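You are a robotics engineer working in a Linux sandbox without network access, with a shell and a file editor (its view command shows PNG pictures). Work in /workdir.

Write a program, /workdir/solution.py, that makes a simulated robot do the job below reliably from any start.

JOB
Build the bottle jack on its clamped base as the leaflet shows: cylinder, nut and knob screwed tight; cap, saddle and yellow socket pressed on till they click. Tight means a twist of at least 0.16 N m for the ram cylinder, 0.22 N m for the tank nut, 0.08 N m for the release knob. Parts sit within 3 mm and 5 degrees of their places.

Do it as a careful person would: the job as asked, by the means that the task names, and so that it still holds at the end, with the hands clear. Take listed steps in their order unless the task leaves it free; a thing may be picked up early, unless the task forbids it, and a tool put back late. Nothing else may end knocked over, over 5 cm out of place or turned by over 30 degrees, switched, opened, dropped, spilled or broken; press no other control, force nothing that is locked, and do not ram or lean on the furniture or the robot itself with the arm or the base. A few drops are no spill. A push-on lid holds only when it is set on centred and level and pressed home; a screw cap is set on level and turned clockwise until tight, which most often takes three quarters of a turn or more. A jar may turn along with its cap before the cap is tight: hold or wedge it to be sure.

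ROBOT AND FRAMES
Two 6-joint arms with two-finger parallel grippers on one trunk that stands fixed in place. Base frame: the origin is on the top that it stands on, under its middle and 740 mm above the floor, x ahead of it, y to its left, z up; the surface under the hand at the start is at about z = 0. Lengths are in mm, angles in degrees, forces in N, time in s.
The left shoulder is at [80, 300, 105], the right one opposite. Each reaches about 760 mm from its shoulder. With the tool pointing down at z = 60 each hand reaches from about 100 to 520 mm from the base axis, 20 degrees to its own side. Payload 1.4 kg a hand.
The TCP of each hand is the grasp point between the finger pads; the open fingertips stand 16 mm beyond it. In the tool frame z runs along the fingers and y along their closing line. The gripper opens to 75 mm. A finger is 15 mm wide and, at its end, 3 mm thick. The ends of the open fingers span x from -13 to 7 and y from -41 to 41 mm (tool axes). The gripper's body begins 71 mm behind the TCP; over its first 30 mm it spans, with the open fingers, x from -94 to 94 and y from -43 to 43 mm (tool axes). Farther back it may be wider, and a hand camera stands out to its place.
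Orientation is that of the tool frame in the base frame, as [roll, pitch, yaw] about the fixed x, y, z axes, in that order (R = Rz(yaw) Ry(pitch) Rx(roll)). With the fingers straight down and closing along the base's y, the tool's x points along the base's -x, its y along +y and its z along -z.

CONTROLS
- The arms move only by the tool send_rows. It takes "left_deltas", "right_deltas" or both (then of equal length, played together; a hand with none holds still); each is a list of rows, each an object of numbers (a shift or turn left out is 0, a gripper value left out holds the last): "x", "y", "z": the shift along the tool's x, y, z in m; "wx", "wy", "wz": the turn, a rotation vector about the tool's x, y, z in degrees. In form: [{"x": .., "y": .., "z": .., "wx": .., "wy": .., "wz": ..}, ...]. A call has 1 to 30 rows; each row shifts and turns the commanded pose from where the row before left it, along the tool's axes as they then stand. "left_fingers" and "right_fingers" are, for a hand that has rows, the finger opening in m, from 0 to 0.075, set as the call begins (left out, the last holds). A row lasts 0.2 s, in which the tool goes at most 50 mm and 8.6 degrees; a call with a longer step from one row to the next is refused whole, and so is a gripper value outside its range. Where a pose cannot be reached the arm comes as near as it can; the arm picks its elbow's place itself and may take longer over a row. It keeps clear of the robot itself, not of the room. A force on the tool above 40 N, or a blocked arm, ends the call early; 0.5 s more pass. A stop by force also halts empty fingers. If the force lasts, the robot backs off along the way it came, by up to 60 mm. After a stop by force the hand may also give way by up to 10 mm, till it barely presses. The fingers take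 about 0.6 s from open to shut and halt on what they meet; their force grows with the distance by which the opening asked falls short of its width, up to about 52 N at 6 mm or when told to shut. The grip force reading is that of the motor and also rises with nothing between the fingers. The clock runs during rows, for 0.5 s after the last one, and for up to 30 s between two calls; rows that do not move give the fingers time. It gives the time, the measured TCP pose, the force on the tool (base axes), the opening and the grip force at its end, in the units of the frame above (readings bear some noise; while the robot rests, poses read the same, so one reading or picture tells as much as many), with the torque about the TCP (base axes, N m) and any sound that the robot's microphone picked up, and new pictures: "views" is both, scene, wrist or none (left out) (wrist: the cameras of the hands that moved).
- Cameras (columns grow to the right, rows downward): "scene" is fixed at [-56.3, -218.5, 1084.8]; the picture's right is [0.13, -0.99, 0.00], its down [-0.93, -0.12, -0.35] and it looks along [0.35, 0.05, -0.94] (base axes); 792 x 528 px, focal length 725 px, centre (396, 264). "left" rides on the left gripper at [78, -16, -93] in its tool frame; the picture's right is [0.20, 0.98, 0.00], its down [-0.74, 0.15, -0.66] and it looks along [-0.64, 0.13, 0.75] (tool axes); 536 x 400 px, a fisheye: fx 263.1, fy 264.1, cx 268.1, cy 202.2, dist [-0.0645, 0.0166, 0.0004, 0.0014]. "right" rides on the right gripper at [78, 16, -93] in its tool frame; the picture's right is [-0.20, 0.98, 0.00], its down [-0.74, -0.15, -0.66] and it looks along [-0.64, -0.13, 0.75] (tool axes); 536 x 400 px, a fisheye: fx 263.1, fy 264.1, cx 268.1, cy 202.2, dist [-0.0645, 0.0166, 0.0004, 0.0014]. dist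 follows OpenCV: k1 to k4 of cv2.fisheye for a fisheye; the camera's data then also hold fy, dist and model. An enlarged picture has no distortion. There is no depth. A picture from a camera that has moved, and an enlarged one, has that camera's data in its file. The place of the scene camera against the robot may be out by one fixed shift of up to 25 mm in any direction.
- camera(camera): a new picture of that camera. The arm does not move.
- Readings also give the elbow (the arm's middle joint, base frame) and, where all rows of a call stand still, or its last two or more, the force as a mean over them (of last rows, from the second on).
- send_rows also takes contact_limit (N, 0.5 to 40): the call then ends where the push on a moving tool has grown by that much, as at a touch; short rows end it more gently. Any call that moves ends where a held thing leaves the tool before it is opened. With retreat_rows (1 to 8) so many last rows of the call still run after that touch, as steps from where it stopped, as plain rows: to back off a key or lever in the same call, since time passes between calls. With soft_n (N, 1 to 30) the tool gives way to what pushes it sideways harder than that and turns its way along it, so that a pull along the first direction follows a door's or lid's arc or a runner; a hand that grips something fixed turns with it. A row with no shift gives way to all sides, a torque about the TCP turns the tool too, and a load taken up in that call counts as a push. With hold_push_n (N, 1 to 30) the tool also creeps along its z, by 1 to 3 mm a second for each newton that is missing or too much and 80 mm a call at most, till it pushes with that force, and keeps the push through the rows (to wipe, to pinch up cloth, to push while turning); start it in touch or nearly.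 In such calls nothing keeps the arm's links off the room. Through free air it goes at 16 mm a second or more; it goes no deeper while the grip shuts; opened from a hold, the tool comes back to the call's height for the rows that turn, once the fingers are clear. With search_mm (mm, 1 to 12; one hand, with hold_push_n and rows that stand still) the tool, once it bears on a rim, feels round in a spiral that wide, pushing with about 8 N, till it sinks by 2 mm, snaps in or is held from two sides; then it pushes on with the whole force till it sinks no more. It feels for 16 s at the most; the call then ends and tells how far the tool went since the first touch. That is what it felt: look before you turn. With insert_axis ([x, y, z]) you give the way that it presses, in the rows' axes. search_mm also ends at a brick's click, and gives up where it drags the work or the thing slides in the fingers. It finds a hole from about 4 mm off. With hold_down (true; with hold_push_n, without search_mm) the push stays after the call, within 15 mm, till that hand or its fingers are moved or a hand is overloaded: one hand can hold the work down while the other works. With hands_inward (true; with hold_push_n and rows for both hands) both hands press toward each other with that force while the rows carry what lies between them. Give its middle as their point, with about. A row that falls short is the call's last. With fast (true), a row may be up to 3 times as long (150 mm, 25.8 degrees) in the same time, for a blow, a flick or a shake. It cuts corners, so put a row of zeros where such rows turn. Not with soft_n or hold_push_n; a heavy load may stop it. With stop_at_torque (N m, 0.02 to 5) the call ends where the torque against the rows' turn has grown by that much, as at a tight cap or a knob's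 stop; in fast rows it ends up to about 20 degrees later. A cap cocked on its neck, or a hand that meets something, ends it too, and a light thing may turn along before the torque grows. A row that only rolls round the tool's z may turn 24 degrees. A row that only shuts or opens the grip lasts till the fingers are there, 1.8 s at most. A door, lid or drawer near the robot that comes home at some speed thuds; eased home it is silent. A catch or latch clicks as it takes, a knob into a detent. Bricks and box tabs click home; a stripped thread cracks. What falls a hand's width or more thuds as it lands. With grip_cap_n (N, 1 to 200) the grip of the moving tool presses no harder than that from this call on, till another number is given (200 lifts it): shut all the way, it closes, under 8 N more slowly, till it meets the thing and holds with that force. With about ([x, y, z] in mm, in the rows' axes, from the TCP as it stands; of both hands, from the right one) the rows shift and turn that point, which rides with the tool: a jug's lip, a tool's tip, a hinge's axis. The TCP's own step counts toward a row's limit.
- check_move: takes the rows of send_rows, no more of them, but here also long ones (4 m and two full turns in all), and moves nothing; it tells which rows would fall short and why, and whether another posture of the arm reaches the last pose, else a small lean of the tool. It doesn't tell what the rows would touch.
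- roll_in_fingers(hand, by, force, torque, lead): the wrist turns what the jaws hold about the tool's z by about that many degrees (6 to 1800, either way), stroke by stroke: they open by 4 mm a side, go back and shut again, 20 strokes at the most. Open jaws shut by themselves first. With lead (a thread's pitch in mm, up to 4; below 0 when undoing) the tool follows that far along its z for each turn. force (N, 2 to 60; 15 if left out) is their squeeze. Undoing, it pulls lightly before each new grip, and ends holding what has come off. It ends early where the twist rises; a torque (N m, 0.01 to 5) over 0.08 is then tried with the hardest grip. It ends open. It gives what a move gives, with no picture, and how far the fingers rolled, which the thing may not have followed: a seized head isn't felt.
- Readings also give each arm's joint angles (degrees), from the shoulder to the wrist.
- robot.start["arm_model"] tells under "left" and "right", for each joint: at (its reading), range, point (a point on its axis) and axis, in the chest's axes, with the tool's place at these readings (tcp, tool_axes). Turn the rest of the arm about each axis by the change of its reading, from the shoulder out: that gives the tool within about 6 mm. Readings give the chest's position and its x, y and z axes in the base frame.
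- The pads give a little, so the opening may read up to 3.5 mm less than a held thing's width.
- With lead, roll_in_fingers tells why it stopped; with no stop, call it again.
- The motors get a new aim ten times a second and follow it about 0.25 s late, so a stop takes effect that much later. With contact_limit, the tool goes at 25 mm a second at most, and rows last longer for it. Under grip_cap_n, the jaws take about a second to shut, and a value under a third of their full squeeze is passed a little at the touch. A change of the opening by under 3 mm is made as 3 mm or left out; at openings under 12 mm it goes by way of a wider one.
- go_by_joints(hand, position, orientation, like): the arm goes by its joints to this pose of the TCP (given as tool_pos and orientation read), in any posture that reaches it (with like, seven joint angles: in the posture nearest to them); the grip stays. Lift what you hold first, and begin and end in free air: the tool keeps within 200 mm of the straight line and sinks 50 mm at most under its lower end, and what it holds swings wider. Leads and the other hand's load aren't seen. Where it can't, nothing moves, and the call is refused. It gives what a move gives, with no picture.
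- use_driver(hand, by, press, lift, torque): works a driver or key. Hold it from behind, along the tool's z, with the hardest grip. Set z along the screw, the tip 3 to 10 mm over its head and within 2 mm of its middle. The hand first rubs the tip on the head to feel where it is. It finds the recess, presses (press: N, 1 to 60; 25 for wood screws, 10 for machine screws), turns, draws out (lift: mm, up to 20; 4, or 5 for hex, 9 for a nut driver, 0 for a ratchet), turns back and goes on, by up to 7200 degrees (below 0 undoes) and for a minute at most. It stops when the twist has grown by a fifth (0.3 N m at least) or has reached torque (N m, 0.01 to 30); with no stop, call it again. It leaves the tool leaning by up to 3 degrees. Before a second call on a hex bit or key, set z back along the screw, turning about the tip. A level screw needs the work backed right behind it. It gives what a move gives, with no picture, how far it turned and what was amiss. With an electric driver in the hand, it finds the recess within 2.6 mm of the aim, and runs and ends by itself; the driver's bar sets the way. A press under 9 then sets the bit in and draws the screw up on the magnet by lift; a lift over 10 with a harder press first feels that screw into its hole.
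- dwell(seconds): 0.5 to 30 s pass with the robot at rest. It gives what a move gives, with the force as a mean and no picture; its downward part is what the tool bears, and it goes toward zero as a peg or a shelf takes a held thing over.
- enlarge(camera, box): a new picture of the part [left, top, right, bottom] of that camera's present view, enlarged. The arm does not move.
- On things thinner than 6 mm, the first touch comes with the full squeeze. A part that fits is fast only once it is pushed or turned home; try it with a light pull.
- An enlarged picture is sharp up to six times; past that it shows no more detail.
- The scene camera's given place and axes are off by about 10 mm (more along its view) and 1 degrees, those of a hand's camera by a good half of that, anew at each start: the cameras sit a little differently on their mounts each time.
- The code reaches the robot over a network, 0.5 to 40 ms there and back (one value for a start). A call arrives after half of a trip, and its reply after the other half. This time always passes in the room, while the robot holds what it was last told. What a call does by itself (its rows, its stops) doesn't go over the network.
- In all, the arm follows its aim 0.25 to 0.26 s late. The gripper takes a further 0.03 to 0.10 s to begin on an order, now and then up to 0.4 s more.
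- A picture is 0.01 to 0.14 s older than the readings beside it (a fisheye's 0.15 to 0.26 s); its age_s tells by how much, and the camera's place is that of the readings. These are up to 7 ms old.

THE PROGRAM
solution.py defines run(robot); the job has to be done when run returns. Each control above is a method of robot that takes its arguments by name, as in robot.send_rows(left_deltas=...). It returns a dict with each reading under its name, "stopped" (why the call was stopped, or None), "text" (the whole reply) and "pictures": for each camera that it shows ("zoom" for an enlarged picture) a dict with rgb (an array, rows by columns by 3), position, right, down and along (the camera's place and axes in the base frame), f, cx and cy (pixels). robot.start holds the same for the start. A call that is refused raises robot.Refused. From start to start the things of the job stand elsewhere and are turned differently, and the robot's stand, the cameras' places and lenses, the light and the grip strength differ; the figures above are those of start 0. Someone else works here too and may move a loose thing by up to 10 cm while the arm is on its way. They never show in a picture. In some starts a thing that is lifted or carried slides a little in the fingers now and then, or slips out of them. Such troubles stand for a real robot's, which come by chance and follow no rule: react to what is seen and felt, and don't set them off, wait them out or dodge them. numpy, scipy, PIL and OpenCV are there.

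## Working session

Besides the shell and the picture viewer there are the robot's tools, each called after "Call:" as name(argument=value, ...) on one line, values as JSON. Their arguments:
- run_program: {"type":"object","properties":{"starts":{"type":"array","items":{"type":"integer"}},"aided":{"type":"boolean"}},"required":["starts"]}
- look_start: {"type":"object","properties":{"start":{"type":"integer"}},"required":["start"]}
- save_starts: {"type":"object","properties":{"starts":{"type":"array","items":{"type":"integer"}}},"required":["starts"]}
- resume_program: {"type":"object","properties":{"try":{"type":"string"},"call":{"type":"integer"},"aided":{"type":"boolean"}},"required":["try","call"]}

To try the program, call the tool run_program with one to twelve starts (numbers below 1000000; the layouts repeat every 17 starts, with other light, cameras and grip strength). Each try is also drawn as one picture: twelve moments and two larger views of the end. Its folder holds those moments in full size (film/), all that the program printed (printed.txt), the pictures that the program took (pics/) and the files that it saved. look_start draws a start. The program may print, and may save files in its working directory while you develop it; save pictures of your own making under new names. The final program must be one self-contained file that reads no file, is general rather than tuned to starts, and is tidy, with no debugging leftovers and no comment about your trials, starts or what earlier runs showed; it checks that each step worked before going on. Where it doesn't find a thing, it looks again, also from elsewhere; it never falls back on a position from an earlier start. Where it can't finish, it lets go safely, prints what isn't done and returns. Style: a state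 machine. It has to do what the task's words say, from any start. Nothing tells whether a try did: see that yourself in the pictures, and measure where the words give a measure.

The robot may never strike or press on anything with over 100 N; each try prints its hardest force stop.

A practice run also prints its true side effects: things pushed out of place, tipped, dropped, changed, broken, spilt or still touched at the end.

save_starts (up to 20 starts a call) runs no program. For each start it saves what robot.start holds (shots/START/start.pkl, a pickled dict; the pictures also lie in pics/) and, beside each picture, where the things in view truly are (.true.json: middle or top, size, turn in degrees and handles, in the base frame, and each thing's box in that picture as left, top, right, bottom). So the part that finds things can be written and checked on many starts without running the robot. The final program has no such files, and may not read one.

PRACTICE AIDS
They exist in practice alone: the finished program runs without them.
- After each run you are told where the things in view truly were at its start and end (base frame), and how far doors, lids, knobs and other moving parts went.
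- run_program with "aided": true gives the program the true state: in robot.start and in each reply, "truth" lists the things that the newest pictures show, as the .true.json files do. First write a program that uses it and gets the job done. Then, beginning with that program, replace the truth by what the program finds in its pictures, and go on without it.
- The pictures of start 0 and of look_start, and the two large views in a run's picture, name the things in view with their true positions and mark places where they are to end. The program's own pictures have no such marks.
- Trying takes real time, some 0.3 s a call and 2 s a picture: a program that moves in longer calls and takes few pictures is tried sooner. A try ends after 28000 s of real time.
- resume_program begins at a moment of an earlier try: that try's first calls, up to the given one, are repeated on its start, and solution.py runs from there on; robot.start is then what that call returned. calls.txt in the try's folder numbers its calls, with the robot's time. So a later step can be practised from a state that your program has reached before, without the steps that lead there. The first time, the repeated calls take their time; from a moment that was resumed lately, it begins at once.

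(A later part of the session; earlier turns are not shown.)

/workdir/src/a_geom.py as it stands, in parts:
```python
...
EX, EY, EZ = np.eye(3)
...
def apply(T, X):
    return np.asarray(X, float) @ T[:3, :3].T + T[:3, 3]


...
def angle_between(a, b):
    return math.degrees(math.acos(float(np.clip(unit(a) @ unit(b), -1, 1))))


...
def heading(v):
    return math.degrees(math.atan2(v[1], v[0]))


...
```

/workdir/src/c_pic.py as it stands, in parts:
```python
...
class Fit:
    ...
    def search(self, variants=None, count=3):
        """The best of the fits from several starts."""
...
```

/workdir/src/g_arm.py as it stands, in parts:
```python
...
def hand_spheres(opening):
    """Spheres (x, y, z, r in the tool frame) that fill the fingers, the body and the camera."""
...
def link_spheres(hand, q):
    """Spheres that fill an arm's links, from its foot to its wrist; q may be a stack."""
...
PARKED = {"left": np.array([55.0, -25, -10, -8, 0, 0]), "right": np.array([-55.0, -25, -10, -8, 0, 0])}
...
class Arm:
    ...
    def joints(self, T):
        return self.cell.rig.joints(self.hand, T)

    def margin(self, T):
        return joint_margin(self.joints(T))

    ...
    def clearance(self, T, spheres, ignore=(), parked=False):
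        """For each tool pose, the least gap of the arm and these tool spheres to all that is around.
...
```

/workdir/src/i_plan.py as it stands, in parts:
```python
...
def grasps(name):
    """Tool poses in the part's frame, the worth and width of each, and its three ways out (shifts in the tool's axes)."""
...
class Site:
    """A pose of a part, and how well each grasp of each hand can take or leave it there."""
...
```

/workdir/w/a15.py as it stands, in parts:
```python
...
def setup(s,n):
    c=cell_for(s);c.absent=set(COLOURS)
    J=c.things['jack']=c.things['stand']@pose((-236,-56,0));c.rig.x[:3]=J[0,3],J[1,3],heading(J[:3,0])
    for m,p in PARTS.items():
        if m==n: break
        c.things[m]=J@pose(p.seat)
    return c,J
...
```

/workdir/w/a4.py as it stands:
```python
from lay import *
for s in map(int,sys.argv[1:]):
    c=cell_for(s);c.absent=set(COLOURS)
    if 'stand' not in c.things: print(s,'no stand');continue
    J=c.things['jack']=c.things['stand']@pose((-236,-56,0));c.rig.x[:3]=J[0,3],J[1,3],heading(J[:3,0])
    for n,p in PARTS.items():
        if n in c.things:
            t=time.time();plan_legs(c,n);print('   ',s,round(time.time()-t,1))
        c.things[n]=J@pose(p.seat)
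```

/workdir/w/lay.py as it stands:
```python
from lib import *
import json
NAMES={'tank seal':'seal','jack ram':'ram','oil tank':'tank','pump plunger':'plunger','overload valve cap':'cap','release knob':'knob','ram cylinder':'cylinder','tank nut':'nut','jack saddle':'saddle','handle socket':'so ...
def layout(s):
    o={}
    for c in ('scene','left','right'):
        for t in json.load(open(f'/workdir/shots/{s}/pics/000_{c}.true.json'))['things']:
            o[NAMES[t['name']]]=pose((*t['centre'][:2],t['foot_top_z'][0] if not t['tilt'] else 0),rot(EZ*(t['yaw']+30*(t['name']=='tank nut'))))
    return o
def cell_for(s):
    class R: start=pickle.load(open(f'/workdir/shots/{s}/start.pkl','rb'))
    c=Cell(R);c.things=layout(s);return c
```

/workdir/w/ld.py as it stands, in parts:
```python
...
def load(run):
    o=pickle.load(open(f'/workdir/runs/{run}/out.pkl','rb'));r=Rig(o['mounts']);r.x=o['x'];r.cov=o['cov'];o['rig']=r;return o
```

```bash
cd /workdir && cat src/h_find.py
```

```text
# ---------------------------------------------------------------------------
# Finding things: by colour and silhouette first, then by their edges
# ---------------------------------------------------------------------------

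def in_reach(points):
    points = np.atleast_2d(points)
    return (cdist(points[:, :2], [foot[:2] for foot in ARM_FOOT.values()]).min(1) < 760) & (points[:, 0] > -120)


def around(middle, radius):
    return middle + radius * unit(list(itertools.product((-1, 0, 1), repeat=3)))


def on_level(eye, toward, height):
    """Where the sight line from an eye toward a point comes down to a height."""
    return eye + (toward - eye) * (height - eye[2]) / min(toward[2] - eye[2], -1e-6)


def levelled(name, T, eye):
    """The nearest pose, along the sight line, in which a thing can rest on the table or on its holder."""
    ways = [laid(name, tilt, 0) for tilt in (0, *TILTS.get(name, ()))] + ([pose(HOLDERS[name][1])] if name in HOLDERS else [])
    U = min(ways, key=lambda U: angle_between(T[2, :3], U[2, :3]) + abs(T[2, 3] - U[2, 3]) / 100)
    return pose(on_level(eye, T[:3, 3], U[2, 3]), swing(T[:3, :3] @ U[2, :3], EZ) @ T[:3, :3])


def is_level(name, T):
    off = twist_between(T, levelled(name, T, T[:3, 3] + FAR * EZ))
    return abs(off[2]) < 4 and norm(off[3:]) < 3


def differ(name, A, B):
    """Whether two poses of a thing can be told apart."""
    middle = SHAPES[name].middle
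    turn = norm(twist_between(A, B)[3:]) if name == "socket" else angle_between(A[:3, 2], B[:3, 2])
    return norm(apply(A, middle) - apply(B, middle)) > 5 or 15 < turn < (165 if name in EITHER_WAY else 360)


TABLE_GRID = np.array([(x, y, 10.0) for x in range(-100, 830, 40) for y in range(-1040, 1041, 40)])
TABLE_GRID = TABLE_GRID[in_reach(TABLE_GRID)]


class Finder:
    def __init__(self, cell):
        self.cell = cell
        self.empty_holders = collections.Counter()
        self.hints, self.last_seen = {}, {}

    def uncovered(self, picture):
        """The pixels that show neither the robot nor a known thing."""
        uv = np.stack(np.meshgrid(*[np.arange(2, n, 4) for n in picture.size]), -1)
        covered = self.cell.cover(picture)(FAR * picture.ray(uv).reshape(-1, 3)).reshape(uv.shape[:2])
        return cv2.resize(cv2.dilate(covered.astype(np.uint8), np.ones((3, 3))), tuple(picture.size)) == 0

    def seeds(self, picture, name, free):
        """The middles of patches on the table that have a thing's colour and about its size."""
        shape, eye = SHAPES[name], self.cell.rig.camera(picture.stance)
        mask, middles = (picture.colours[COLOURS[name]] > 0.5) & free, []
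        for u, v, w, h, area in cv2.connectedComponentsWithStats(mask.astype(np.uint8))[2][1:]:
            if area < 16 or picture.colours["green"][max(v - 4, 0):v + h + 4, max(u - 4, 0):u + w + 4].mean() < 0.1:
                continue
            middle = on_level(eye[:3, 3], apply(eye, picture.ray((u + w / 2, v + h / 2))), shape.middle[2])
            extent = picture.f * shape.radius / max(apply(inv(eye), middle)[2], 30)
            if in_reach(middle)[0] and 0.4 < math.hypot(w, h) / extent < 5 and area > 0.07 * extent ** 2:
                middles.append(middle)
        return middles[:12]

    def silhouettes(self, picture, name, middle, doubt):
        """The poses of a thing near a point, each with how well its silhouette fits; the best first."""
        cell, shape = self.cell, SHAPES[name]
        eye = cell.rig.camera(picture.stance)
        poses = [shifted(T, on_level(eye[:3, 3], middle, apply(T, shape.middle)[2]) * (1, 1, 0)) for T in rest_poses(name)]
        fit = cell.fit(picture, name, poses[0], resting(doubt, 0.2))
        return [(score, levelled(name, eye @ T, eye[:3, 3])) for score, T in fit.colour_starts([inv(eye) @ T for T in poses])]

    def examine(self, camera, name, middle, doubt):
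        """An enlarged picture, and fits of the ways in which a thing may rest near a point; the best first."""
        cell, shape, fits = self.cell, SHAPES[name], []
        picture = cell.shoot(camera, around(middle, 1.1 * shape.radius + 2 * doubt))
        starts, tried, eye = self.silhouettes(picture, name, middle, doubt), [], cell.rig.camera(picture.stance)
        starts = [T for score, T in starts if score > max(starts[0][0] - 0.2, 0.25)]
        if starts[4:]:
            by_edges = cell.fit(picture, name, starts[0], resting(2, 0.2)).edge_starts([inv(eye) @ T for T in starts], 2)
            starts[1:1] = [eye @ T for _, T in by_edges]
        for T in starts:
            if len(tried) < 5 and all(norm(twist_between(T, U)[3:]) > 20 for U in tried):
                tried.append(T)
                fits.append(cell.fit(picture, name, T, resting(2 + shape.radius / 15, 8)).search(count=1))
        fits.sort(key=lambda fit: -fit.merit() - 0.06 * (cell.place(fit)[2, 2] > 0.9))
        for fit in fits[:1]:  # dev
            log("examine", camera, name, cell.place(fit)[:3, 3], [(round(f.score, 2), round(f.fill, 2), round(f.share, 2), round(angle_between(cell.place(f)[:3, 2], EZ))) for f in fits])  # dev
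            keep(picture, name + "_x", fit)  # dev
        return picture, fits

    @staticmethod
    def convincing(name, fit):
        needed = {"jack": 1.0, "ram": 0.95, "plunger": 0.95, "cylinder": 1.0}.get(name, 1.15)
        sharp = fit.good() if name in (*PARTS, "jack") else fit.score > 0.54
        return sharp and fit.share > (0.8 if name in PARTS else 0.5) and fit.score + fit.fill > needed

    def scan(self, picture, names):
        """Put on record those of these things that a picture shows."""
        cell, free = self.cell, self.uncovered(picture)
        for name in names:
            if name == "leaflet":
                self.find_leaflet(picture, free)
            elif not self.find_on_holder(picture, name) and (name not in HOLDERS or self.empty_holders[name] > 1):
                self.find_on_table(picture, name, free)
            if name in cell.things:
                log("found", name, cell.things[name][:3, 3], heading(cell.things[name][:3, 0]))  # dev
                free = self.uncovered(picture)

    def find_leaflet(self, picture, free):
        """Try the leaflet's rim at every place between jack and wall; no table may show within it."""
        cell, shape, jack, options = self.cell, SHAPES["leaflet"], self.cell.rig.jack(), []
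        view, rim = inv(cell.rig.camera(picture.stance)) @ jack, shape.rows[::7]
        places = np.array([(x, y, 0) for x in range(-520, 521, 8) for y in range(140, 340, 8)])
        shrink = int(np.clip(6 * picture.f / norm(apply(view, (0, 240, 130))), 2, 8))
        maps, table = picture.direction_maps(shrink), picture.colours["green"] * free
        for turn in range(-15, 16, 3):
            X, inner = (apply(view, apply(spin(turn), points) + places[:, None])
                        for points in (rim[:, :3], 0.9 * rim[:, :3] + 0.1 * rim[:, :3].mean(0)))
            seen = picture.contains(picture.project(X), 9)
            uv, within = (np.clip(picture.project(Y), 0, picture.size - 10).astype(int) for Y in (X, inner))
            seen &= free[uv[..., 1], uv[..., 0]]
            support = maps[picture.map_cells(uv, picture.edge_normals(X, rim[:, 3:6] @ (view @ spin(turn))[:3, :3].T), shrink)]
            scores = (seen * (support - 0.04 - 0.5 * table[within[..., 1], within[..., 0]])).mean(1)
            options.append((scores.max(), jack @ pose(places[scores.argmax()]) @ spin(turn)))
        fits = [cell.fit(picture, "leaflet", T, resting(8, 2)).refine((8, 6, 4, 2.5, 1.5, 1))
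                for _, T in sorted(options, key=lambda option: -option[0])[:4]]
        best = max(fits, key=lambda fit: fit.score * fit.share)
        log("leaflet", best.score, best.share, max(o[0] for o in options), cell.place(best)[:3, 3])  # dev
        keep(picture, "leaflet", best)  # dev
        if best.score > 0.6 and best.share > (0.18 if best.score > 0.85 else 0.5):
            T = cell.place(best)
            cell.things["leaflet"] = pose(on_level(cell.eye(picture.camera), T[:3, 3], 0)) @ spin(heading(T[:3, 0]))

    def find_on_holder(self, picture, name):
        cell, (holder, place) = self.cell, HOLDERS.get(name, (None, None))
        if holder not in cell.things:
            return False
        T = cell.things[holder] @ pose(place)
        fit = cell.fit(picture, name, T, resting(3))
        fit.samples(fit.guess)
        if fit.share < 0.5:
            return False
        seen = cell.sight(picture.camera, name, T, resting(3))
        if seen is None:
            self.empty_holders[name] += 1
        else:
            cell.things[name] = pose(on_level(cell.eye(picture.camera), seen[:3, 3], T[2, 3]), T[:3, :3])
        return seen is not None

    def find_on_table(self, picture, name, free):
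        cell, shape = self.cell, SHAPES[name]
        options = [self.silhouettes(picture, name, seed, shape.radius / 3)[0] for seed in self.seeds(picture, name, free)]
        least = 0.4 if COLOURS[name] == "steel" else 0.5
        for score, T in sorted(options, key=lambda option: -option[0])[:2]:
            if score < least:
                break
            _, fits = self.examine(picture.camera, name, apply(T, shape.middle), 2 + shape.radius / 10)
            if not fits or not in_reach(cell.place(fits[0])[:3, 3])[0]:
                continue
            T, worth = levelled(name, cell.place(fits[0]), cell.eye(picture.camera)), fits[0].score + fits[0].fill
            if not self.convincing(name, fits[0]):
                if worth > self.hints.get(name, [0.78])[0] and name in PARTS:
                    self.hints[name] = worth, T
            else:
                cell.things[name] = T
                if name == "jack":
                    cell.rig.x[:3] = cell.rig.mean[:3] = T[0, 3], T[1, 3], heading(T[:3, 0])
                    cell.learn_from(fits[0])
                return True
        return False

    def sought(self):
        """What to look for; nothing else can be placed before the jack."""
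        return self.cell.missing() if "jack" in self.cell.things else ["jack"]

    def search(self, centre, span, looks):
        """Look around a point, with the scene camera and then from place to place, till what is sought is found."""
        cell, eyes, self.hints = self.cell, [], {}
        wanted = 1 / (1 + (np.linalg.norm(TABLE_GRID - centre, axis=1) / span) ** 4)
        for k in range(looks):
            for shape, T, _ in cell.obstacles().values():
                if shape in (SHAPES["leaflet"], WALL):
                    wanted *= ~shape.hides(apply(inv(T), TABLE_GRID), apply(inv(T), 100 * EZ), 25)
            target = TABLE_GRID[((cdist(TABLE_GRID, TABLE_GRID) < 170) @ wanted * np.sqrt(wanted)).argmax()]
            if k == 0:
                picture = cell.shoot("scene", around(centre, 1.8 * span) * (1, 1, 0.25))
            else:
                camera = cell.look_at(target, (380, 470, 560), (12, 30, 45), shun=eyes[-3:])
                picture = cell.shoot(camera, None if camera in HANDS else around(target, 220))
                eyes.append(cell.eye(camera))
            keep_wide(cell, picture)  # dev
            self.recheck(picture)
            names = self.sought()
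            self.empty_holders.update(names * (k > 3))
            self.scan(picture, names)
            X = apply(inv(cell.rig.camera(picture.stance)), TABLE_GRID)
            seen = picture.contains(picture.project(X), 25) & ~cell.cover(picture)(X)
            wanted *= 1 - 0.9 * seen * ramp(picture.f / np.maximum(X[:, 2], 1), 0.3, 0.6)
            wanted *= 1 - 0.5 * (k > 0) * (np.linalg.norm(TABLE_GRID - target, axis=1) < 170)
            for name in [name for name in self.hints if name not in cell.things and k > 1]:
                cell.things[name] = self.hints.pop(name)[1]
                self.locate(name)
            if all(name in cell.things for name in names):
                return True
        return False

    def strike(self, name):
        """Take a thing off the record, so that it is sought anew."""
        if name in self.cell.things:
            self.last_seen[name] = self.cell.things.pop(name)

    def recheck(self, picture):
        """Strike the loose things that a picture shows to be gone."""
        cell = self.cell
        for name in [name for name in cell.things if name not in ("jack", "leaflet", *HOLDERS, *cell.built)]:
            fit = cell.fit(picture, name, cell.things[name], resting(5))
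            fit.samples(fit.guess)
            if fit.share > 0.9 and fit.extent > 6 and fit.in_sight() > 0.9 and fit.colour_starts([fit.guess])[0][0] < 0.2:
                log("gone", name)  # dev
                for gone in [name] + [part for part in HOLDERS if HOLDERS[part][0] == name and part not in cell.built]:
                    self.strike(gone)

    def judge(self, name, T, pictures):
        """How well a pose explains several pictures, and that pose refined on them."""
        cell, merits = self.cell, []
        level = is_level(name, T)
        for k, picture in enumerate(pictures * (1 if level else 2)):
            turn = 12 if k < len(pictures) else 3
            fit = cell.fit(picture, name, T, resting(2.5, 5) if level else spreads(2, 2, 2, turn, turn, turn)).search(count=1)
            merits.append(fit.merit() if fit.share > 0.15 else 0.5)
            if fit.good() or not level:
                T = levelled(name, cell.place(fit), cell.rig.camera(picture.stance)[:3, 3]) if level else cell.place(fit)
        handicap = 0.0 if level and T[2, 2] > 0.99 else 0.05 if level else 0.1
        return np.mean(merits[-len(pictures):]) - handicap, T

    def leaning_poses(self, name, pictures, middles):
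        """Poses of any tilt that fit a thing's silhouettes, at the point where its sight lines meet."""
        cell, shape = self.cell, SHAPES[name]
        eyes = [cell.rig.camera(picture.stance) for picture in pictures]
        across = [np.eye(3) - np.outer(*[unit(middle - eye[:3, 3])] * 2) * 0.999 for eye, middle in zip(eyes, middles)]
        middle = np.linalg.solve(sum(across), sum(A @ m for A, m in zip(across, middles)))
        turns = [rot(EZ * turn) @ rot(EY * tilt) @ rot(EZ * roll) for tilt in range(0, 91 if name in EITHER_WAY else 181, 18)
                 for turn in np.linspace(0, 360, 1 + int(19 * math.sin(math.radians(tilt))), endpoint=False)
                 for roll in {"socket": range(0, 360, 30), "nut": (0, 20, 40)}.get(name, (0,))]
        poses = [pose(middle - R @ shape.heart, R) for R in turns]
        scores = np.zeros(len(poses))
        for picture, eye in zip(pictures, eyes):
            fit = cell.fit(picture, name, poses[0], resting(1))
            scores += [sum(score for score, _ in fit.colour_starts([U]) + 2 * fit.edge_starts([U], 1)) for U in inv(eye) @ poses]
        return [poses[k] for k in np.argsort(-scores)[:10]]

    def locate(self, name):
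        """Settle a thing's pose on close views from different sides; False if it is not there."""
        cell, shape = self.cell, SHAPES[name]
        ranked, pictures, middles, eyes = [(0, cell.things[name])], [], [], []
        for k in range(4):
            middle = apply(ranked[0][1], shape.middle)
            camera = cell.look_at(middle, np.array([170, 230, 300, 400]) + shape.radius, (32, 45, 57), name, eyes)
            if camera == "scene" and any(picture.camera == camera for picture in pictures):
                break
            picture, fits = self.examine(camera, name, middle, 13)
            pictures.append(picture)
            eyes.append(cell.eye(camera))
            middles.append(apply(cell.place(fits[0]), shape.heart) if fits else middle)
            poses = [T for _, T in ranked[:5]] + [cell.place(fit) for fit in fits]
            ranked = sorted((self.judge(name, T, pictures) for T in poses), key=lambda r: -r[0])
            if k > 0 and fits and ranked[0][0] < (0.75 if name in HOLDERS else 1.0):
                ranked += [self.judge(name, T, pictures) for T in self.leaning_poses(name, pictures[-2:], middles[-2:])]
                ranked.sort(key=lambda r: -r[0])
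            ranked = [r for i, r in enumerate(ranked) if all(differ(name, r[1], T) for _, T in ranked[:i])]
            log("locate", name, camera, [(round(float(m), 2), T[:3, 3].round().tolist(), round(angle_between(T[:3, 2], EZ))) for m, T in ranked[:4]])  # dev
            keep(picture, name + "_loc", cell.fit(picture, name, ranked[0][1], resting(1)))  # dev
            lead = ranked[0][0] - (ranked[1][0] if ranked[1:] else 0)
            if k > 0 and (ranked[0][0] < 0.35 or ranked[0][0] > 0.6 and lead > 0.045):
                break
        self.strike(name)
        if ranked[0][0] > 0.55:
            cell.things[name] = ranked[0][1]
        return name in cell.things
```

```bash
cd /workdir/w && (python3 a4.py 0 1 2 3 4 5 6 7 8 > p1.txt 2>&1 & python3 a4.py 9 10 11 12 13 14 15 16 > p2.txt 2>&1; wait); cat p1.txt p2.txt | python3 -c "
import sys,re
last=None;out={}
for l in sys.stdin:
    if 'PLAN' in l: last=l
    elif last and l.startswith('   '):
        s=l.split()[0];m=re.search(r'PLAN (\w+) (\S+)',last);n=last.count('(\'')
        out.setdefault(s,[]).append(f'{m[1][:3]} {float(m[2]):.1f}'+'*'*(n-1));last=None
    else: print(l,end='')
for s,v in out.items(): print(s,*v)
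"
```

```text
0 kno -1.1 cap -4.1 sea -3.0 cyl -0.9 ram -1.8 tan -1.0 nut -2.8 sad -3.0 plu -1.7 soc -2.2
1 kno -1.1 cap -4.7 sea -2.9 cyl -0.8 ram -2.8 tan -1.1 nut -3.8 sad -3.6 plu -2.8 soc -1.6
2 kno -1.4 cap -3.7 sea -2.7 cyl -0.9 ram -1.6 tan -1.0 nut -2.8 sad -3.2 plu -1.8 soc -2.7
3 kno -1.2 cap -3.5 sea -2.7 cyl -0.6 ram -1.9 tan -1.1 nut -5.4 sad -3.2 plu -1.8 soc -1.4
4 kno -1.8 cap -3.7 sea -3.0 cyl -0.8 ram -1.6 tan -1.1 nut -2.9 sad -4.1 plu -1.8 soc -2.1
5 kno -1.4 cap -4.2 sea -2.9 cyl -0.7 ram -1.9 tan -1.1 nut -2.5 sad -3.0 plu -1.8 soc -4.8
6 kno -1.1 cap -6.1 sea -3.8 cyl -0.4 ram -2.0 tan -1.0 nut -2.8 sad -3.0 plu -1.9 soc -1.6
7 kno -1.1 cap -3.8 sea -3.0 cyl -0.8 ram -1.6 tan -1.4 nut -2.9 sad -3.0 plu -1.7 soc -3.4
8 kno -1.6 cap -3.6 sea -2.6 cyl -0.6 ram -1.9 tan -1.0 nut -3.0 sad -2.9 plu -1.8 soc -1.5
9 kno -1.1 cap -3.7 sea -2.5 cyl -0.5 ram -1.6 tan -1.0 nut -2.6 sad -3.0 plu -1.7 soc -2.3
10 kno -1.2 cap -5.0 sea -2.6 cyl -0.5 ram -1.6 tan -0.9 nut -9.4* sad -3.0 plu -1.7 soc -1.5
11 kno -1.1 cap -3.8 sea -2.7 cyl -0.5 ram -1.9 tan -1.0 nut -2.9 sad -3.0 plu -1.9 soc -6.5*
12 kno -1.2 cap -3.7 sea -2.8 cyl -0.5 ram -1.7 tan -1.1 nut -3.2 sad -3.2 plu -1.7 soc -1.9
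13 cap -3.6 sea -2.6 cyl -0.6 ram -1.9 tan -1.2 nut -2.8 sad -3.0 plu -1.7 soc -2.9
14 kno -1.2 cap -4.9 sea -3.0 cyl -0.6 ram -1.6 tan -1.0 nut -2.9 sad -3.5 plu -1.8 soc -1.8
15 kno -1.8 cap -4.6 sea -3.0 cyl -1.0 ram -1.8 tan -1.0 nut -1000.0 sad -3.0 plu -1.7 soc -2.2
16 kno -1.1 cap -3.7 sea -2.6 cyl -1.0 ram -1.6 tan -1.0 nut -2.8 sad -3.0 plu -1.7 soc -7.3*
```

```bash
cd /workdir/w && cat lay.py off.py; grep -n "nut" p2.txt | tail -8; python3 - <<'E'
from lay import *
for s in (15,10):
    c=cell_for(s)
    for n,T in c.things.items(): print(s,n,T[:3,3].round())
E
ls ../runs | tail -14; ./sum 029_start117 'nut|SETBACK' 220 | tail -40
```

```text
from lib import *
import json
NAMES={'tank seal':'seal','jack ram':'ram','oil tank':'tank','pump plunger':'plunger','overload valve cap':'cap','release knob':'knob','ram cylinder':'cylinder','tank nut':'nut','jack saddle':'saddle','handle socket':'socket','valve stand':'stand','tube rack':'rack','seal rest':'rest','leaflet':'leaflet'}
def layout(s):
    o={}
    for c in ('scene','left','right'):
        for t in json.load(open(f'/workdir/shots/{s}/pics/000_{c}.true.json'))['things']:
            o[NAMES[t['name']]]=pose((*t['centre'][:2],t['foot_top_z'][0] if not t['tilt'] else 0),rot(EZ*(t['yaw']+30*(t['name']=='tank nut'))))
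    return o
def cell_for(s):
    class R: start=pickle.load(open(f'/workdir/shots/{s}/start.pkl','rb'))
    c=Cell(R);c.things=layout(s);return c
from lib import *
import json
def load_state(run,tag):
    d=pickle.load(open(glob.glob(f'/workdir/runs/{run}*/state_{tag}.pkl')[0],'rb'))
    recs={};f=open(glob.glob(f'/workdir/runs/{run}*/rec.pkl')[0],'rb')
    try:
        while 1: r=pickle.load(f);recs[r[0]]=r
    except EOFError: pass
    return d,recs
def make_cell(d,recs,call):
    reply={'pictures':d['lenses'],'text':''}
    last={}
    for h in HANDS:
        r=[v for k,v in recs.items() if k<=call and v[1]==h][-1];last[h]=r
        reply[h+'_tool_pos']=r[3][:3,3];reply[h+'_orientation']=Rotation.from_matrix(r[3][:3,:3]).as_euler('xyz',degrees=True);reply[h+'_gripper_width']=75
    class R: start=reply
    c=Cell(R);r=c.rig;r.mounts,r.x,r.mean,r.cov=d['mounts'],d['x'],d['mean'],d['cov'];c.things,c.built=dict(d['things']),d['built']
    for e,st,f in d['s']:
        s=None
        if st: s=Stance(st['hand'],st['q']);s.__dict__.update(st)
        r.sightings.append(dict(expect=getattr(r,e),stance=s,fit=f,x=None))
    for h,a in c.arms.items():
        a.aim,a.load,a.held=last[h][2],last[h][6],last[h][7]
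    return c
def pics_by_call(run):
    d=glob.glob(f'/workdir/runs/{run}*')[0]
    calls=[int(l.split()[0]) for l in open(d+'/calls.txt') if 'enlarge' in l]
    return dict(zip(calls,sorted(glob.glob(d+'/pics/*_zoom.png'),key=lambda f:int(os.path.basename(f).split('_')[0]))))
def load_pic(f,c=None,hand=None,sharpest=math.inf):
    j=json.load(open(f[:-3]+'json'));j['rgb']=cv2.imread(f)[:,:,::-1];p=Picture(j,sharpest)
    if c:
        p.camera,p.stance=hand,c.stance(hand)
        p.robot=np.vstack([MAST]+[link_spheres(h,a.q)[0,:12] if h==hand else a.body() for h,a in c.arms.items()])
    return p
def why_tight(c,a,T):
    names=list(c.obstacles());T=np.array(T);print('margin',a.margin(T),'unknown',c.unknown_height())
    g0=a.clearance(T,a.spheres(),names);print('self',g0)
    for n in names:
        g=a.clearance(T,a.spheres(),[m for m in names if m!=n])
        if ((g<g0-.01)&(g<30)).any(): print(n,g)
75:PLAN nut -3.19 [('left', 40, np.float64(27.0), [324.0, -64.0, 122.0], np.int64(105))]
93:PLAN nut -2.78 [('left', 30, np.float64(28.0), [324.0, -14.0, 122.0], np.int64(105))]
113:PLAN nut -2.87 [('right', 40, np.float64(27.0), [324.0, 86.0, 122.0], np.int64(105))]
133:PLAN nut -1000.0 []
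134:PLAN nut -1000.0 []
135:PLAN nut -1000.0 []
136:PLAN nut -1000.0 []
156:PLAN nut -2.83 [('right', 30, np.float64(28.0), [374.0, -264.0, 122.0], np.int64(120))]
15 seal [ 330. -296.   12.]
15 ram [425. 219.   6.]
15 tank [413. 422.   0.]
15 plunger [368. 205.   6.]
15 cap [ 361. -106.    0.]
15 knob [ 450. -106.    0.]
15 cylinder [482. -50.   0.]
15 nut [158. 332.   0.]
15 saddle [ 170. -154.    0.]
15 socket [245.  91.   0.]
15 rack [432. 220.   0.]
15 rest [ 330. -296.    0.]
15 stand [ 430. -200.    0.]
15 leaflet [ 616. -364.    0.]
10 seal [ 238. -100.   12.]
10 ram [359. 374.   6.]
10 tank [508. 558.   0.]
10 plunger [302. 363.   6.]
10 cap [495. -42.   0.]
10 knob [271. 171.   0.]
10 cylinder [207. 524.   0.]
10 nut [173. 301.   0.]
10 saddle [150. -11.   0.]
10 socket [ 90. 128.   0.]
10 rack [366. 375.   0.]
10 rest [ 238. -100.    0.]
10 stand [430.   0.   0.]
10 leaflet [640. -80.   0.]
027_start0
028_start0
029_start117
029_start118
029_start119
029_start121
029_start122
029_start123
029_start125
029_start127
029_start129
029_start130
029_start133
029_start137
660 STATE plan nut
660 PLAN nut -9.86 [('right', 50, (26.0), [363.0, 36.0, 122.0], (60))]
660 PLAN nut -9.86 [('right', 50, (26.0), [363.0, 36.0, 122.0], (60))]
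660 STATE take nut
662 SETBACK take out of reach, approached as far as the arm can: row 8 (row 8: the arm would meet the other arm; short by 2.0 mm and 3.0 degrees)
662 STATE recover nut
665 STATE locate nut
666 STATE seek nut
670 examine right nut [146.87 333.26 0.49] [(0.76, 0.85, 1.0, 0), (0.76, 0.85, 1.0, 0), (0.76, 0.84, 1.0, 0), (0.35, 0.76, 1.0, 180), (0.33, 0.76, 1.0, 180)]
670 found nut [146.89 333.55 0.] -0.81
670 STATE locate nut
673 examine right nut [148.47 333.39 0.37] [(0.81, 0.84, 1.0, 0), (0.81, 0.83, 1.0, 0), (0.33, 0.74, 1.0, 180), (0.32, 0.75, 1.0, 180)]
673 locate nut right [(1.31, [148.0, 334.0, 0.0], 0), (0.73, [149.0, 328.0, 23.0], 180)]
676 examine right nut [149.52 333.53 0.33] [(0.82, 0.92, 1.0, 0), (0.82, 0.92, 1.0, 0), (0.66, 0.91, 1.0, 0), (0.32, 0.77, 1.0, 180), (0.31, 0.77, 0.99, 180)]
676 locate nut right [(1.34, [150.0, 334.0, 0.0], 0), (0.75, [147.0, 329.0, 23.0], 180)]
676 STATE plan nut
676 PLAN nut -10.83 [('right', 50, (26.0), [363.0, 36.0, 122.0], (60))]
676 PLAN nut -10.83 [('right', 50, (26.0), [363.0, 36.0, 122.0], (60))]
676 STATE take nut
680 sight right nut 0.7 0.81 1.0 [-2.69 -0.89 1.07 0.28 0.09 0.26]
681 SETBACK take out of reach, approached as far as the arm can: row 2 (row 2: the arm would meet the other arm; short by 4.0 mm and 0.0 degrees)
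681 STATE recover nut
684 STATE locate nut
687 examine right nut [146.41 333.82 0.21] [(0.84, 0.93, 1.0, 0), (0.83, 0.91, 1.0, 0), (0.68, 0.9, 1.0, 0), (0.31, 0.77, 1.0, 180), (0.3, 0.73, 1.0, 180)]
687 locate nut right [(1.38, [146.0, 334.0, 0.0], 0), (0.68, [146.0, 332.0, 22.0], 180), (0.66, [147.0, 323.0, 23.0], 180)]
689 examine right nut [146.96 333.24 0.31] [(0.82, 0.82, 1.0, 0), (0.82, 0.82, 1.0, 0), (0.82, 0.82, 1.0, 0), (0.34, 0.76, 1.0, 180), (0.34, 0.75, 1.0, 180)]
689 locate nut right [(1.35, [147.0, 333.0, 0.0], 0), (0.71, [148.0, 328.0, 23.0], 180)]
689 STATE plan nut
689 PLAN nut -12.84 [('right', 50, (26.0), [363.0, 36.0, 122.0], (60))]
689 PLAN nut -12.84 [('right', 50, (26.0), [363.0, 36.0, 122.0], (60))]
689 STATE take nut
692 sight right nut 0.7 0.77 0.99 [-1.2 -0.15 1.04 0.35 0.12 -0.62]
693 SETBACK take out of reach, approached as far as the arm can: row 1 (row 1: the arm would meet the other arm; short by 3.0 mm and 0.0 degrees)
693 STATE recover nut
696 STATE locate nut
697 STATE seek nut
701 examine right nut [146.82 332.71 0.28] [(0.8, 0.92, 1.0, 0), (0.79, 0.91, 1.0, 0), (0.77, 0.91, 1.0, 0), (0.26, 0.84, 1.0, 180), (0.23, 0.84, 1.0, 180)]
701 found nut [146.69 332.96 0.] -0.82
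701 STATE locate nut
701 STATE finish nut
```

```bash
cd /workdir/w; cat exp8.py a12.py a14.py; for r in ../runs/*start{100,112,129}; do echo $r; grep -h "PLAN nut\|SETBACK\|END" $r/log.txt | cut -c1-220; done
```

```text
def run(robot):
    cell=Cell(robot);arm=cell.arms['right'];rng=np.random.default_rng(1);out=[]
    for a in cell.arms.values(): a.rise(300)
    for a in cell.arms.values(): a.park()
    while len(out)<900:
        if len(out)==600: arm.jaws(30)
        sp=arm.spheres()
        q=np.r_[rng.uniform(-70,-10),rng.uniform(-85,40),rng.uniform(20,83),rng.uniform(-130,-4),rng.uniform(-60,60),rng.uniform(-115,115)]
        T=forward('right',q);L=link_spheres('right',q)[0];C=apply(T,sp[:,:3])
        G=cdist(C,L[:7,:3])-L[:7,3]-sp[:,3:]
        if T[2,2]>-.2 or (C[:,2]-sp[:,3]).min()<0 or not -25<G.min()<10 or np.abs(joints_for('right',T)-q).max()>.1: continue
        a=q-(0,0,24,0,0,0)
        qs=np.vstack([np.linspace(arm.q,a,6)[1:],np.linspace(a,q,25)[1:]])
        try: r=robot.check_move(right_deltas=rows_along([arm.aim,*forward('right',qs)]))
        except robot.Refused as e: r={'text':'REF '+str(e)}
        out.append((qs,r['text'],arm.value('gripper_width')))
    pickle.dump(out,open('out.pkl','wb'))
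from lib import *
R=np.load('selfc.npy');R=np.vstack([R,[24,17,1,34,74,-31,54,-27,0,44]])
for r in R[R[:,0]>20]:
    q=r[4:];sp=hand_spheres(r[3]);T=forward('right',q);C=apply(T,sp[:,:3])-ARM_FOOT['right']
    print(r[:4].round(),q.round(),'world',C[int(r[1])].round(),'link',(rot(-EZ*q[0])@C[int(r[1])]).round(),'low',(C[:,2]-sp[:,3]).min().round())
from off import *
for run,tag in [('029_start117','nut'),('029_start129','nut'),('029_start133','cap')]:
    d,recs=load_state(run,tag)
    for l in open(glob.glob(f'../runs/{run}/log.txt')[0]):
        if 'SETBACK' in l and 'reach' in l:
            k=int(l[1:].split('|')[0]);r=recs[k];h=r[1];q=joints_for(h,r[3]);sp=hand_spheres(66);c=make_cell(d,recs,k);o=c.arms[h].other()
            L=np.vstack([link_spheres(o.hand,o.q)[0],MAST]);A=np.vstack([np.c_[apply(r[3],sp[:,:3]),sp[:,3]],link_spheres(h,q)[0]]);G=cdist(A[:,:3],L[:,:3])-L[:,3]-A[:,3:];i,j=np.unravel_index(G.argmin(),G.shape)
            print(run,k,h,o.q.round(),G.min().round(),i,j,(A[i,:3]-ARM_FOOT[o.hand]).round(),'plate',(FOOT_PLATES.distance(A[:,:3],200)-A[:,3]).min().round())
../runs/024_start100
[383|613|85] END ['knob', 'cap']
../runs/026_start112
[280|558|53] SETBACK plan no hand can get at the cap
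[288|578|57] SETBACK plan no hand can get at the cap
[295|596|61] SETBACK plan no hand can get at the cap
[303|617|66] SETBACK plan no hand can get at the cap
[310|636|70] SETBACK plan no hand can get at the cap
[318|653|74] SETBACK plan no hand can get at the cap
[325|669|78] SETBACK plan no hand can get at the cap
[333|686|81] SETBACK plan no hand can get at the cap
[340|703|86] SETBACK plan no hand can get at the cap
[348|721|90] SETBACK plan no hand can get at the cap
[355|738|96] SETBACK plan no hand can get at the cap
[357|744|96] END ['knob']
../runs/029_start129
[561|905|51] PLAN nut -1000.0 []
[561|906|52] PLAN nut -7.34 [('right', 40, np.float64(27.0), [380.0, -160.0, 0.0], 0), ('left', 30, np.float64(28.0), [375.0, 239.0, 122.0], np.int64(120))]
[565|911|52] SETBACK take out of reach, approached as far as the arm can: row 1 (row 1: the arm would meet the other arm; short by 5.0 mm and 0.0 degrees)
[573|923|55] PLAN nut -1000.0 []
[573|924|55] PLAN nut -8.45 [('right', 40, np.float64(27.0), [420.0, -120.0, 0.0], 0), ('left', 30, np.float64(28.0), [375.0, 239.0, 122.0], np.int64(120))]
[577|928|55] SETBACK take out of reach, approached as far as the arm can: row 1 (row 1: the arm would meet the other arm; short by 7.0 mm and 0.0 degrees)
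[590|949|59] PLAN nut -1000.0 []
[590|949|60] PLAN nut -9.54 [('right', 40, np.float64(27.0), [460.0, -120.0, 0.0], 0), ('left', 40, np.float64(27.0), [375.0, 239.0, 122.0], np.int64(120))]
[592|952|60] SETBACK take out of reach, approached as far as the arm can: row 11 (row 11: the arm would meet the other arm; short by 5.0 mm and 5.0 degrees)
[600|963|62] PLAN nut -1000.0 []
[600|963|63] PLAN nut -9.53 [('left', 30, np.float64(28.0), [220.0, 160.0, 0.0], 0), ('left', 30, np.float64(28.0), [375.0, 239.0, 122.0], np.int64(120))]
[638|1019|67] PLAN nut -2.72 [('left', 30, np.float64(28.0), [375.0, 239.0, 122.0], np.int64(120))]
[926|1515|94] END ['knob', 'cap', 'seal', 'cylinder', 'ram', 'tank', 'nut', 'saddle', 'plunger', 'socket']
```

```bash
cd /workdir/w && cat > a16.py <<'E'
from a15 import *
for s,p in ((15,(158,332,0)),(15,(147,333,0)),(10,(173,301,0))):
  c,J=setup(s,'nut');c.things['nut'][:3,3]=p
  site=Site(c,'nut',c.things['nut'],15);G=grasps('nut')
  print(s,p,heading(c.things['nut'][:3,0]))
  for h,a in c.arms.items():
    a.berth=0;T=site.tools.reshape(-1,4,4);m=a.margin(T);ok=(m>2)&(T[:,2,2]<-.15)
    g=a.clearance(T[ok],hand_spheres(58),['nut'],parked=True);q=a.joints(T[ok]);sp=hand_spheres(58)
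    own=[]
    for U,qq in zip(T[ok],q):
        C=apply(U,sp[:,:3]);L=link_spheres('left',qq if h=='left' else PARKED['left'])[0];D=cdist(C,L[:7,:3])-L[:7,3]-sp[:,3:];own.append((D.min(),*np.unravel_index(D.argmin(),D.shape)))
    own=np.array(own);seen=set()
    for i in np.argsort(-own[:,0]):
        key=tuple((q[i][4:]/8).round())+(round(angle_between(T[ok][i][:3,2],-EZ)),)
        if key in seen or g[i]<min(0,own[i,0])-.01: continue
        seen.add(key);print(' ',h,own[i].round(),g[i].round(1),m[ok][i].round(),q[i].round(),key[-1])
        if len(seen)>7: break
E
python3 a16.py; python3 - <<'E'
import numpy as np
R=np.load('/workdir/w/selfc.npy');print(len(R),np.percentile(R[:,0],[0,5,25,50,75,90,95,99,100]).round())
import collections
for k,v in sorted(collections.Counter(zip(R[:,1].astype(int),R[:,2].astype(int))).items()):
    x=R[(R[:,1]==k[0])&(R[:,2]==k[1]),0];print(tuple(map(int,k)),v,np.percentile(x,[0,50,100]).round())
E
```

```text
15 (158, 332, 0) 59.00000000000001
  left [18. 63.  3.] 1.1 21.0 [-29.   9.  49. -23.  19. -26.] 40
  left [13. 38.  1.] 13.2 23.0 [-26.  -2.  53. -25.  16. -32.] 30
  left [ 7. 63.  3.] 1.1 14.0 [  7.  20.  36. -16.   5.  -6.] 40
  left [ 7. 62.  3.] 1.1 16.0 [ 42.  18.  39. -18. -10.  14.] 40
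  left [ 6. 38.  1.] 5.8 24.0 [-21. -13.  55. -26.  12. -39.] 20
  left [ 5. 62.  2.] 5.1 20.0 [ 40.   7.  44. -22.  -9.  17.] 30
  left [ 1. 63.  3.] 1.0 19.0 [  7.  10.  41. -21.   4.  -7.] 30
  left [ 1. 17.  1.] 1.0 24.0 [ 80.   1.  57. -26. -23.  33.] 40
  right [ 1. 19.  1.] 1.2 5.0 [ 74.  65. -53. -53.  33.  32.] 50
  right [-24.  45.   1.] -20.8 23.0 [ 85.  55. -35. -68. -19. -18.] 50
  right [-25.  49.   1.] -23.6 42.0 [ 86.  50. -16. -91. -23. -15.] 60
15 (147, 333, 0) 59.00000000000001
  left [11. 63.  2.] 1.1 21.0 [-31.   8.  52. -23.  18. -24.] 40
  left [ 3. 38.  1.] 2.8 23.0 [-27.  -4.  55. -25.  16. -30.] 30
  left [ 0. 63.  3.] 0.4 15.0 [  7.  18.  39. -17.   5.  -6.] 40
  left [ 0. 62.  3.] 0.4 16.0 [ 44.  16.  41. -18.  -9.  12.] 40
  left [-4. 62.  2.] -3.7 20.0 [ 42.   5.  45. -22.  -8.  15.] 30
  left [-4. 17.  1.] -4.1 23.0 [ 84.   1.  57. -25. -21.  29.] 40
  left [-5. 38.  1.] -4.8 23.0 [-22. -16.  57. -25.  12. -37.] 20
  left [-5. 63.  3.] -4.9 19.0 [  8.   8.  43. -21.   5.  -8.] 30
  right [-10.  19.   1.] -7.2 8.0 [ 75.  63. -50. -55.  33.  31.] 50
  right [-34.  45.   1.] -30.7 23.0 [ 86.  56. -35. -68. -20. -19.] 50
  right [-36.  49.   1.] -33.2 41.0 [ 88.  50. -17. -90. -24. -16.] 60
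10 (173, 301, 0) -50.0
  left [25. 62.  2.] 5.4 23.0 [ 37.   2.  48. -25. -15.  30.] 30
  left [22. 17.  1.] 11.0 25.0 [ 33.  -9.  52. -27. -11.  36.] 20
  left [21. 62.  3.] 1.1 20.0 [ 40.  13.  45. -22. -18.  24.] 40
  left [16. 63.  3.] 10.8 21.0 [-26.   7.  43. -23.  11. -21.] 30
  left [14. 17.  1.] 14.4 26.0 [ 26. -19.  55. -28.  -6.  43.] 10
  left [11. 63.  2.] 11.1 24.0 [-23.  -4.  48. -26.   9. -26.] 20
  left [11. 63.  2.] 11.1 27.0 [-19. -15.  52. -29.   5. -31.] 10
  left [ 9. 63.  1.] 9.2 28.0 [-13. -25.  56. -30.  -0. -37.] 0
  right [24. 20.  1.] 1.2 2.0 [ 70.  65. -56. -42.  42.  47.] 50
  right [ 1. 18.  1.] 3.6 21.0 [ 80.  54. -37. -57.  -6.  -9.] 40
  right [-0. 18.  1.] 1.2 43.0 [ 81.  45. -15. -80.  -8.  -8.] 50
681 [-28. -13.   3.   9.  13.  16.  19.  33.  49.]
(0, 0) 1 [2. 2. 2.]
(0, 1) 2 [10. 10. 10.]
(2, 1) 1 [12. 12. 12.]
(6, 1) 1 [10. 10. 10.]
(8, 1) 2 [ 6.  8. 10.]
(9, 1) 1 [14. 14. 14.]
(11, 1) 2 [ 6. 10. 14.]
(14, 1) 5 [ 7. 12. 26.]
(16, 1) 4 [ 8. 10. 11.]
(17, 1) 39 [ 6. 14. 27.]
(18, 1) 6 [ 7. 11. 14.]
(19, 1) 16 [ 5. 14. 32.]
(20, 1) 38 [-1. 13. 40.]
(20, 2) 3 [11. 12. 13.]
(21, 0) 1 [-1. -1. -1.]
(21, 1) 7 [ 3. 13. 16.]
(22, 0) 1 [1. 1. 1.]
(26, 1) 3 [ 8. 14. 43.]
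(29, 1) 2 [12. 12. 12.]
(30, 1) 1 [7. 7. 7.]
(32, 1) 2 [ 9. 10. 10.]
(35, 1) 1 [8. 8. 8.]
(36, 1) 1 [14. 14. 14.]
(37, 1) 3 [ 5. 11. 14.]
(38, 1) 42 [ 5. 14. 37.]
(38, 2) 1 [10. 10. 10.]
(39, 1) 12 [11. 13. 33.]
(40, 1) 10 [ 1. 10. 20.]
(41, 1) 34 [ 2. 11. 19.]
(41, 2) 2 [12. 12. 13.]
(42, 1) 5 [ 5. 12. 13.]
(45, 1) 9 [ 3.  7. 11.]
(46, 1) 2 [ 5. 10. 16.]
(49, 1) 3 [ 2. 10. 23.]
(50, 1) 3 [-0.  8. 10.]
(53, 1) 2 [13. 22. 30.]
(54, 0) 1 [3. 3. 3.]
(54, 1) 18 [-1.  6. 11.]
(57, 1) 21 [ 4. 11. 27.]
(58, 1) 1 [12. 12. 12.]
(59, 1) 3 [4. 5. 5.]
(60, 1) 16 [ 8. 11. 49.]
(61, 1) 24 [ 4. 10. 43.]
(62, 1) 98 [-2.  7. 14.]
(62, 2) 51 [-2.  7. 18.]
(62, 3) 49 [-11.  -1.  32.]
(62, 4) 8 [-3.  9. 38.]
(63, 0) 1 [15. 15. 15.]
(63, 1) 54 [-19.  -1.  17.]
(63, 2) 22 [-28.  -9.  18.]
(63, 3) 36 [-22. -10.  19.]
(63, 4) 7 [-13.  -6.   4.]
(64, 1) 2 [-2.  5. 11.]
(65, 1) 1 [14. 14. 14.]
```

```bash
cd /workdir/w && python3 - <<'E'
import pickle,glob,collections,re
o=pickle.load(open('/workdir/runs/028_start0/out.pkl','rb'))
seen=set()
for qs,t,w in o:
    k=re.sub(r'[-\d.]+','#',t)[-150:]
    if k not in seen and len(seen)<7: seen.add(k);print(repr(t[:260]),'...',repr(t[-330:]));print()
E
grep -H "left the fingers\|thud" ../runs/02[4-9]*/log.txt | cut -c1-230; cat ../src/b_shape.py | sed -n 115,179p
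```

```text
"right hand would fall short: row 13, 14, 15, 16, 17, 18, 19, 20, 21, 22, 23, 24, 25, 26, 27, 28, 29 (row 13: the arm would meet the robot's body; short by 5.0 mm and 1.0 degrees; no clear posture reaches the last pose from here)" ... "right hand would fall short: row 13, 14, 15, 16, 17, 18, 19, 20, 21, 22, 23, 24, 25, 26, 27, 28, 29 (row 13: the arm would meet the robot's body; short by 5.0 mm and 1.0 degrees; no clear posture reaches the last pose from here)"

"right hand would fall short: row 15, 16, 17, 18, 19, 20, 21, 22, 23, 24, 25, 26, 27, 28, 29 (row 15: the arm would meet the robot's body; short by 3.0 mm and 0.0 degrees; no clear posture reaches the last pose from here; it does with the tool turned by [13.0, " ... "right hand would fall short: row 15, 16, 17, 18, 19, 20, 21, 22, 23, 24, 25, 26, 27, 28, 29 (row 15: the arm would meet the robot's body; short by 3.0 mm and 0.0 degrees; no clear posture reaches the last pose from here; it does with the tool turned by [13.0, -5.0, 6.0] degrees about the base axes)"

"right hand would fall short: row 25, 26, 27, 28, 29 (row 25: the arm would meet the robot's body; short by 5.0 mm and 1.0 degrees; no clear posture reaches the last pose from here)" ... "right hand would fall short: row 25, 26, 27, 28, 29 (row 25: the arm would meet the robot's body; short by 5.0 mm and 1.0 degrees; no clear posture reaches the last pose from here)"

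'every row is in reach' ... 'every row is in reach'

"right hand would fall short: row 22, 23, 24, 25, 26, 27, 28, 29 (row 22: the arm would meet the robot's body; short by 7.0 mm and 1.0 degrees; no clear posture reaches the last pose from here)" ... "right hand would fall short: row 22, 23, 24, 25, 26, 27, 28, 29 (row 22: the arm would meet the robot's body; short by 7.0 mm and 1.0 degrees; no clear posture reaches the last pose from here)"

"right hand would fall short: row 27, 28, 29 (row 27: the arm would meet the robot's body; short by 5.0 mm and 1.0 degrees; no clear posture reaches the last pose from here)" ... "right hand would fall short: row 27, 28, 29 (row 27: the arm would meet the robot's body; short by 5.0 mm and 1.0 degrees; no clear posture reaches the last pose from here)"

"right hand would fall short: row 23, 24, 25, 26, 27, 28, 29 (row 23: the arm would meet the robot's body; short by 6.0 mm and 1.0 degrees; no clear posture reaches the last pose from here)" ... "right hand would fall short: row 23, 24, 25, 26, 27, 28, 29 (row 23: the arm would meet the robot's body; short by 6.0 mm and 1.0 degrees; no clear posture reaches the last pose from here)"

def leaves_bore(P, D, t0, t1, bore):
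    return np.maximum(np.hypot(*(P + t0[:, None] * D).T), np.hypot(*(P + t1[:, None] * D).T)) > bore


def hexagon(across_flats, at=(0, 0), start=0.0):
    a = np.radians(start + 60 * np.arange(6))
    return np.c_[np.cos(a), np.sin(a)] * across_flats / math.sqrt(3) + at


class Shape:
    """A rigid thing made of solids, of which the first `plain` do not have the thing's colour.

    A `glossy` one mirrors what is behind it along its rim, so its width in a picture tells nothing.
    """

    def __init__(self, *solids, plain=0, glossy=False):
        self.solids = [(s, None if s.frame is None else inv(s.frame)) for s in solids]
        self.plain, self.glossy, self.last_view = plain, glossy, None
        rows = []
        for solid in solids:
            e = solid.edges()
            if solid.frame is not None:
                e[:, :3], e[:, 3:6] = apply(solid.frame, e[:, :3]), e[:, 3:6] @ solid.frame[:3, :3].T
            rows.append(e)
        self.rows, coloured = np.vstack(rows), np.vstack(rows[plain:])[:, :3]
        self.heart = (coloured.min(0) + coloured.max(0)) / 2
        reach = np.abs(self.rows[:, 6:]) * np.sqrt(np.maximum(1 - self.rows[:, 3:6] ** 2, 0))
        points = np.vstack([self.rows[:, :3] - reach, self.rows[:, :3] + reach]
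                           + [s.corners for s in solids if isinstance(s, Hull) and s.frame is None])
        self.low, self.high = points.min(0), points.max(0)
        self.middle, self.radius = (self.low + self.high) / 2, norm(self.high - self.low) / 2
        self.corners = np.array([[(self.low, self.high)[k >> i & 1][i] for i in range(3)] for k in range(8)])

    def distance(self, X, within=1.0):
        """Signed distance of points in the shape's frame; exact up to `within`."""
        d = np.maximum(self.low - X, X - self.high).max(-1)
        near = d < within
        if near.any():
            Y = X[near]
            d[near] = np.min([s.distance(Y if back is None else apply(back, Y)) for s, back in self.solids], 0)
        return d

    def hides(self, X, eye, margin=-0.12, first=0):
        """Which of these points the shape covers from the eye."""
        hit, D = np.zeros(len(X), bool), eye - X
        for solid, back in self.solids[first:]:
            hit |= solid.blocks(*((X, D) if back is None else (apply(back, X), D @ back[:3, :3].T)), margin)
        return hit

    def outline(self, eye):
        """Points and tangents of all edges, as they appear from the eye."""
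        X, T, r = self.rows[:, :3], self.rows[:, 3:6], self.rows[:, 6:]
        to_eye = eye - X
        to_eye -= T * (to_eye * T).sum(1, keepdims=True)
        far = np.maximum(np.linalg.norm(to_eye, axis=1, keepdims=True), np.abs(r) + 1e-6)
        s = np.abs(r) / far
        return X + (r * np.sqrt(1 - s * s) * np.cross(T, to_eye) + np.abs(r) * s * to_eye) / far, T

    def visible_edges(self, eye):
        X, T = self.outline(eye)
        if self.last_view is None or norm(eye - self.last_view[0]) > 0.015 * norm(eye - self.middle):
            self.last_view = eye, ~self.hides(X, eye) & (self.distance(X) > -0.12)
        return X[self.last_view[1]], T[self.last_view[1]]
```

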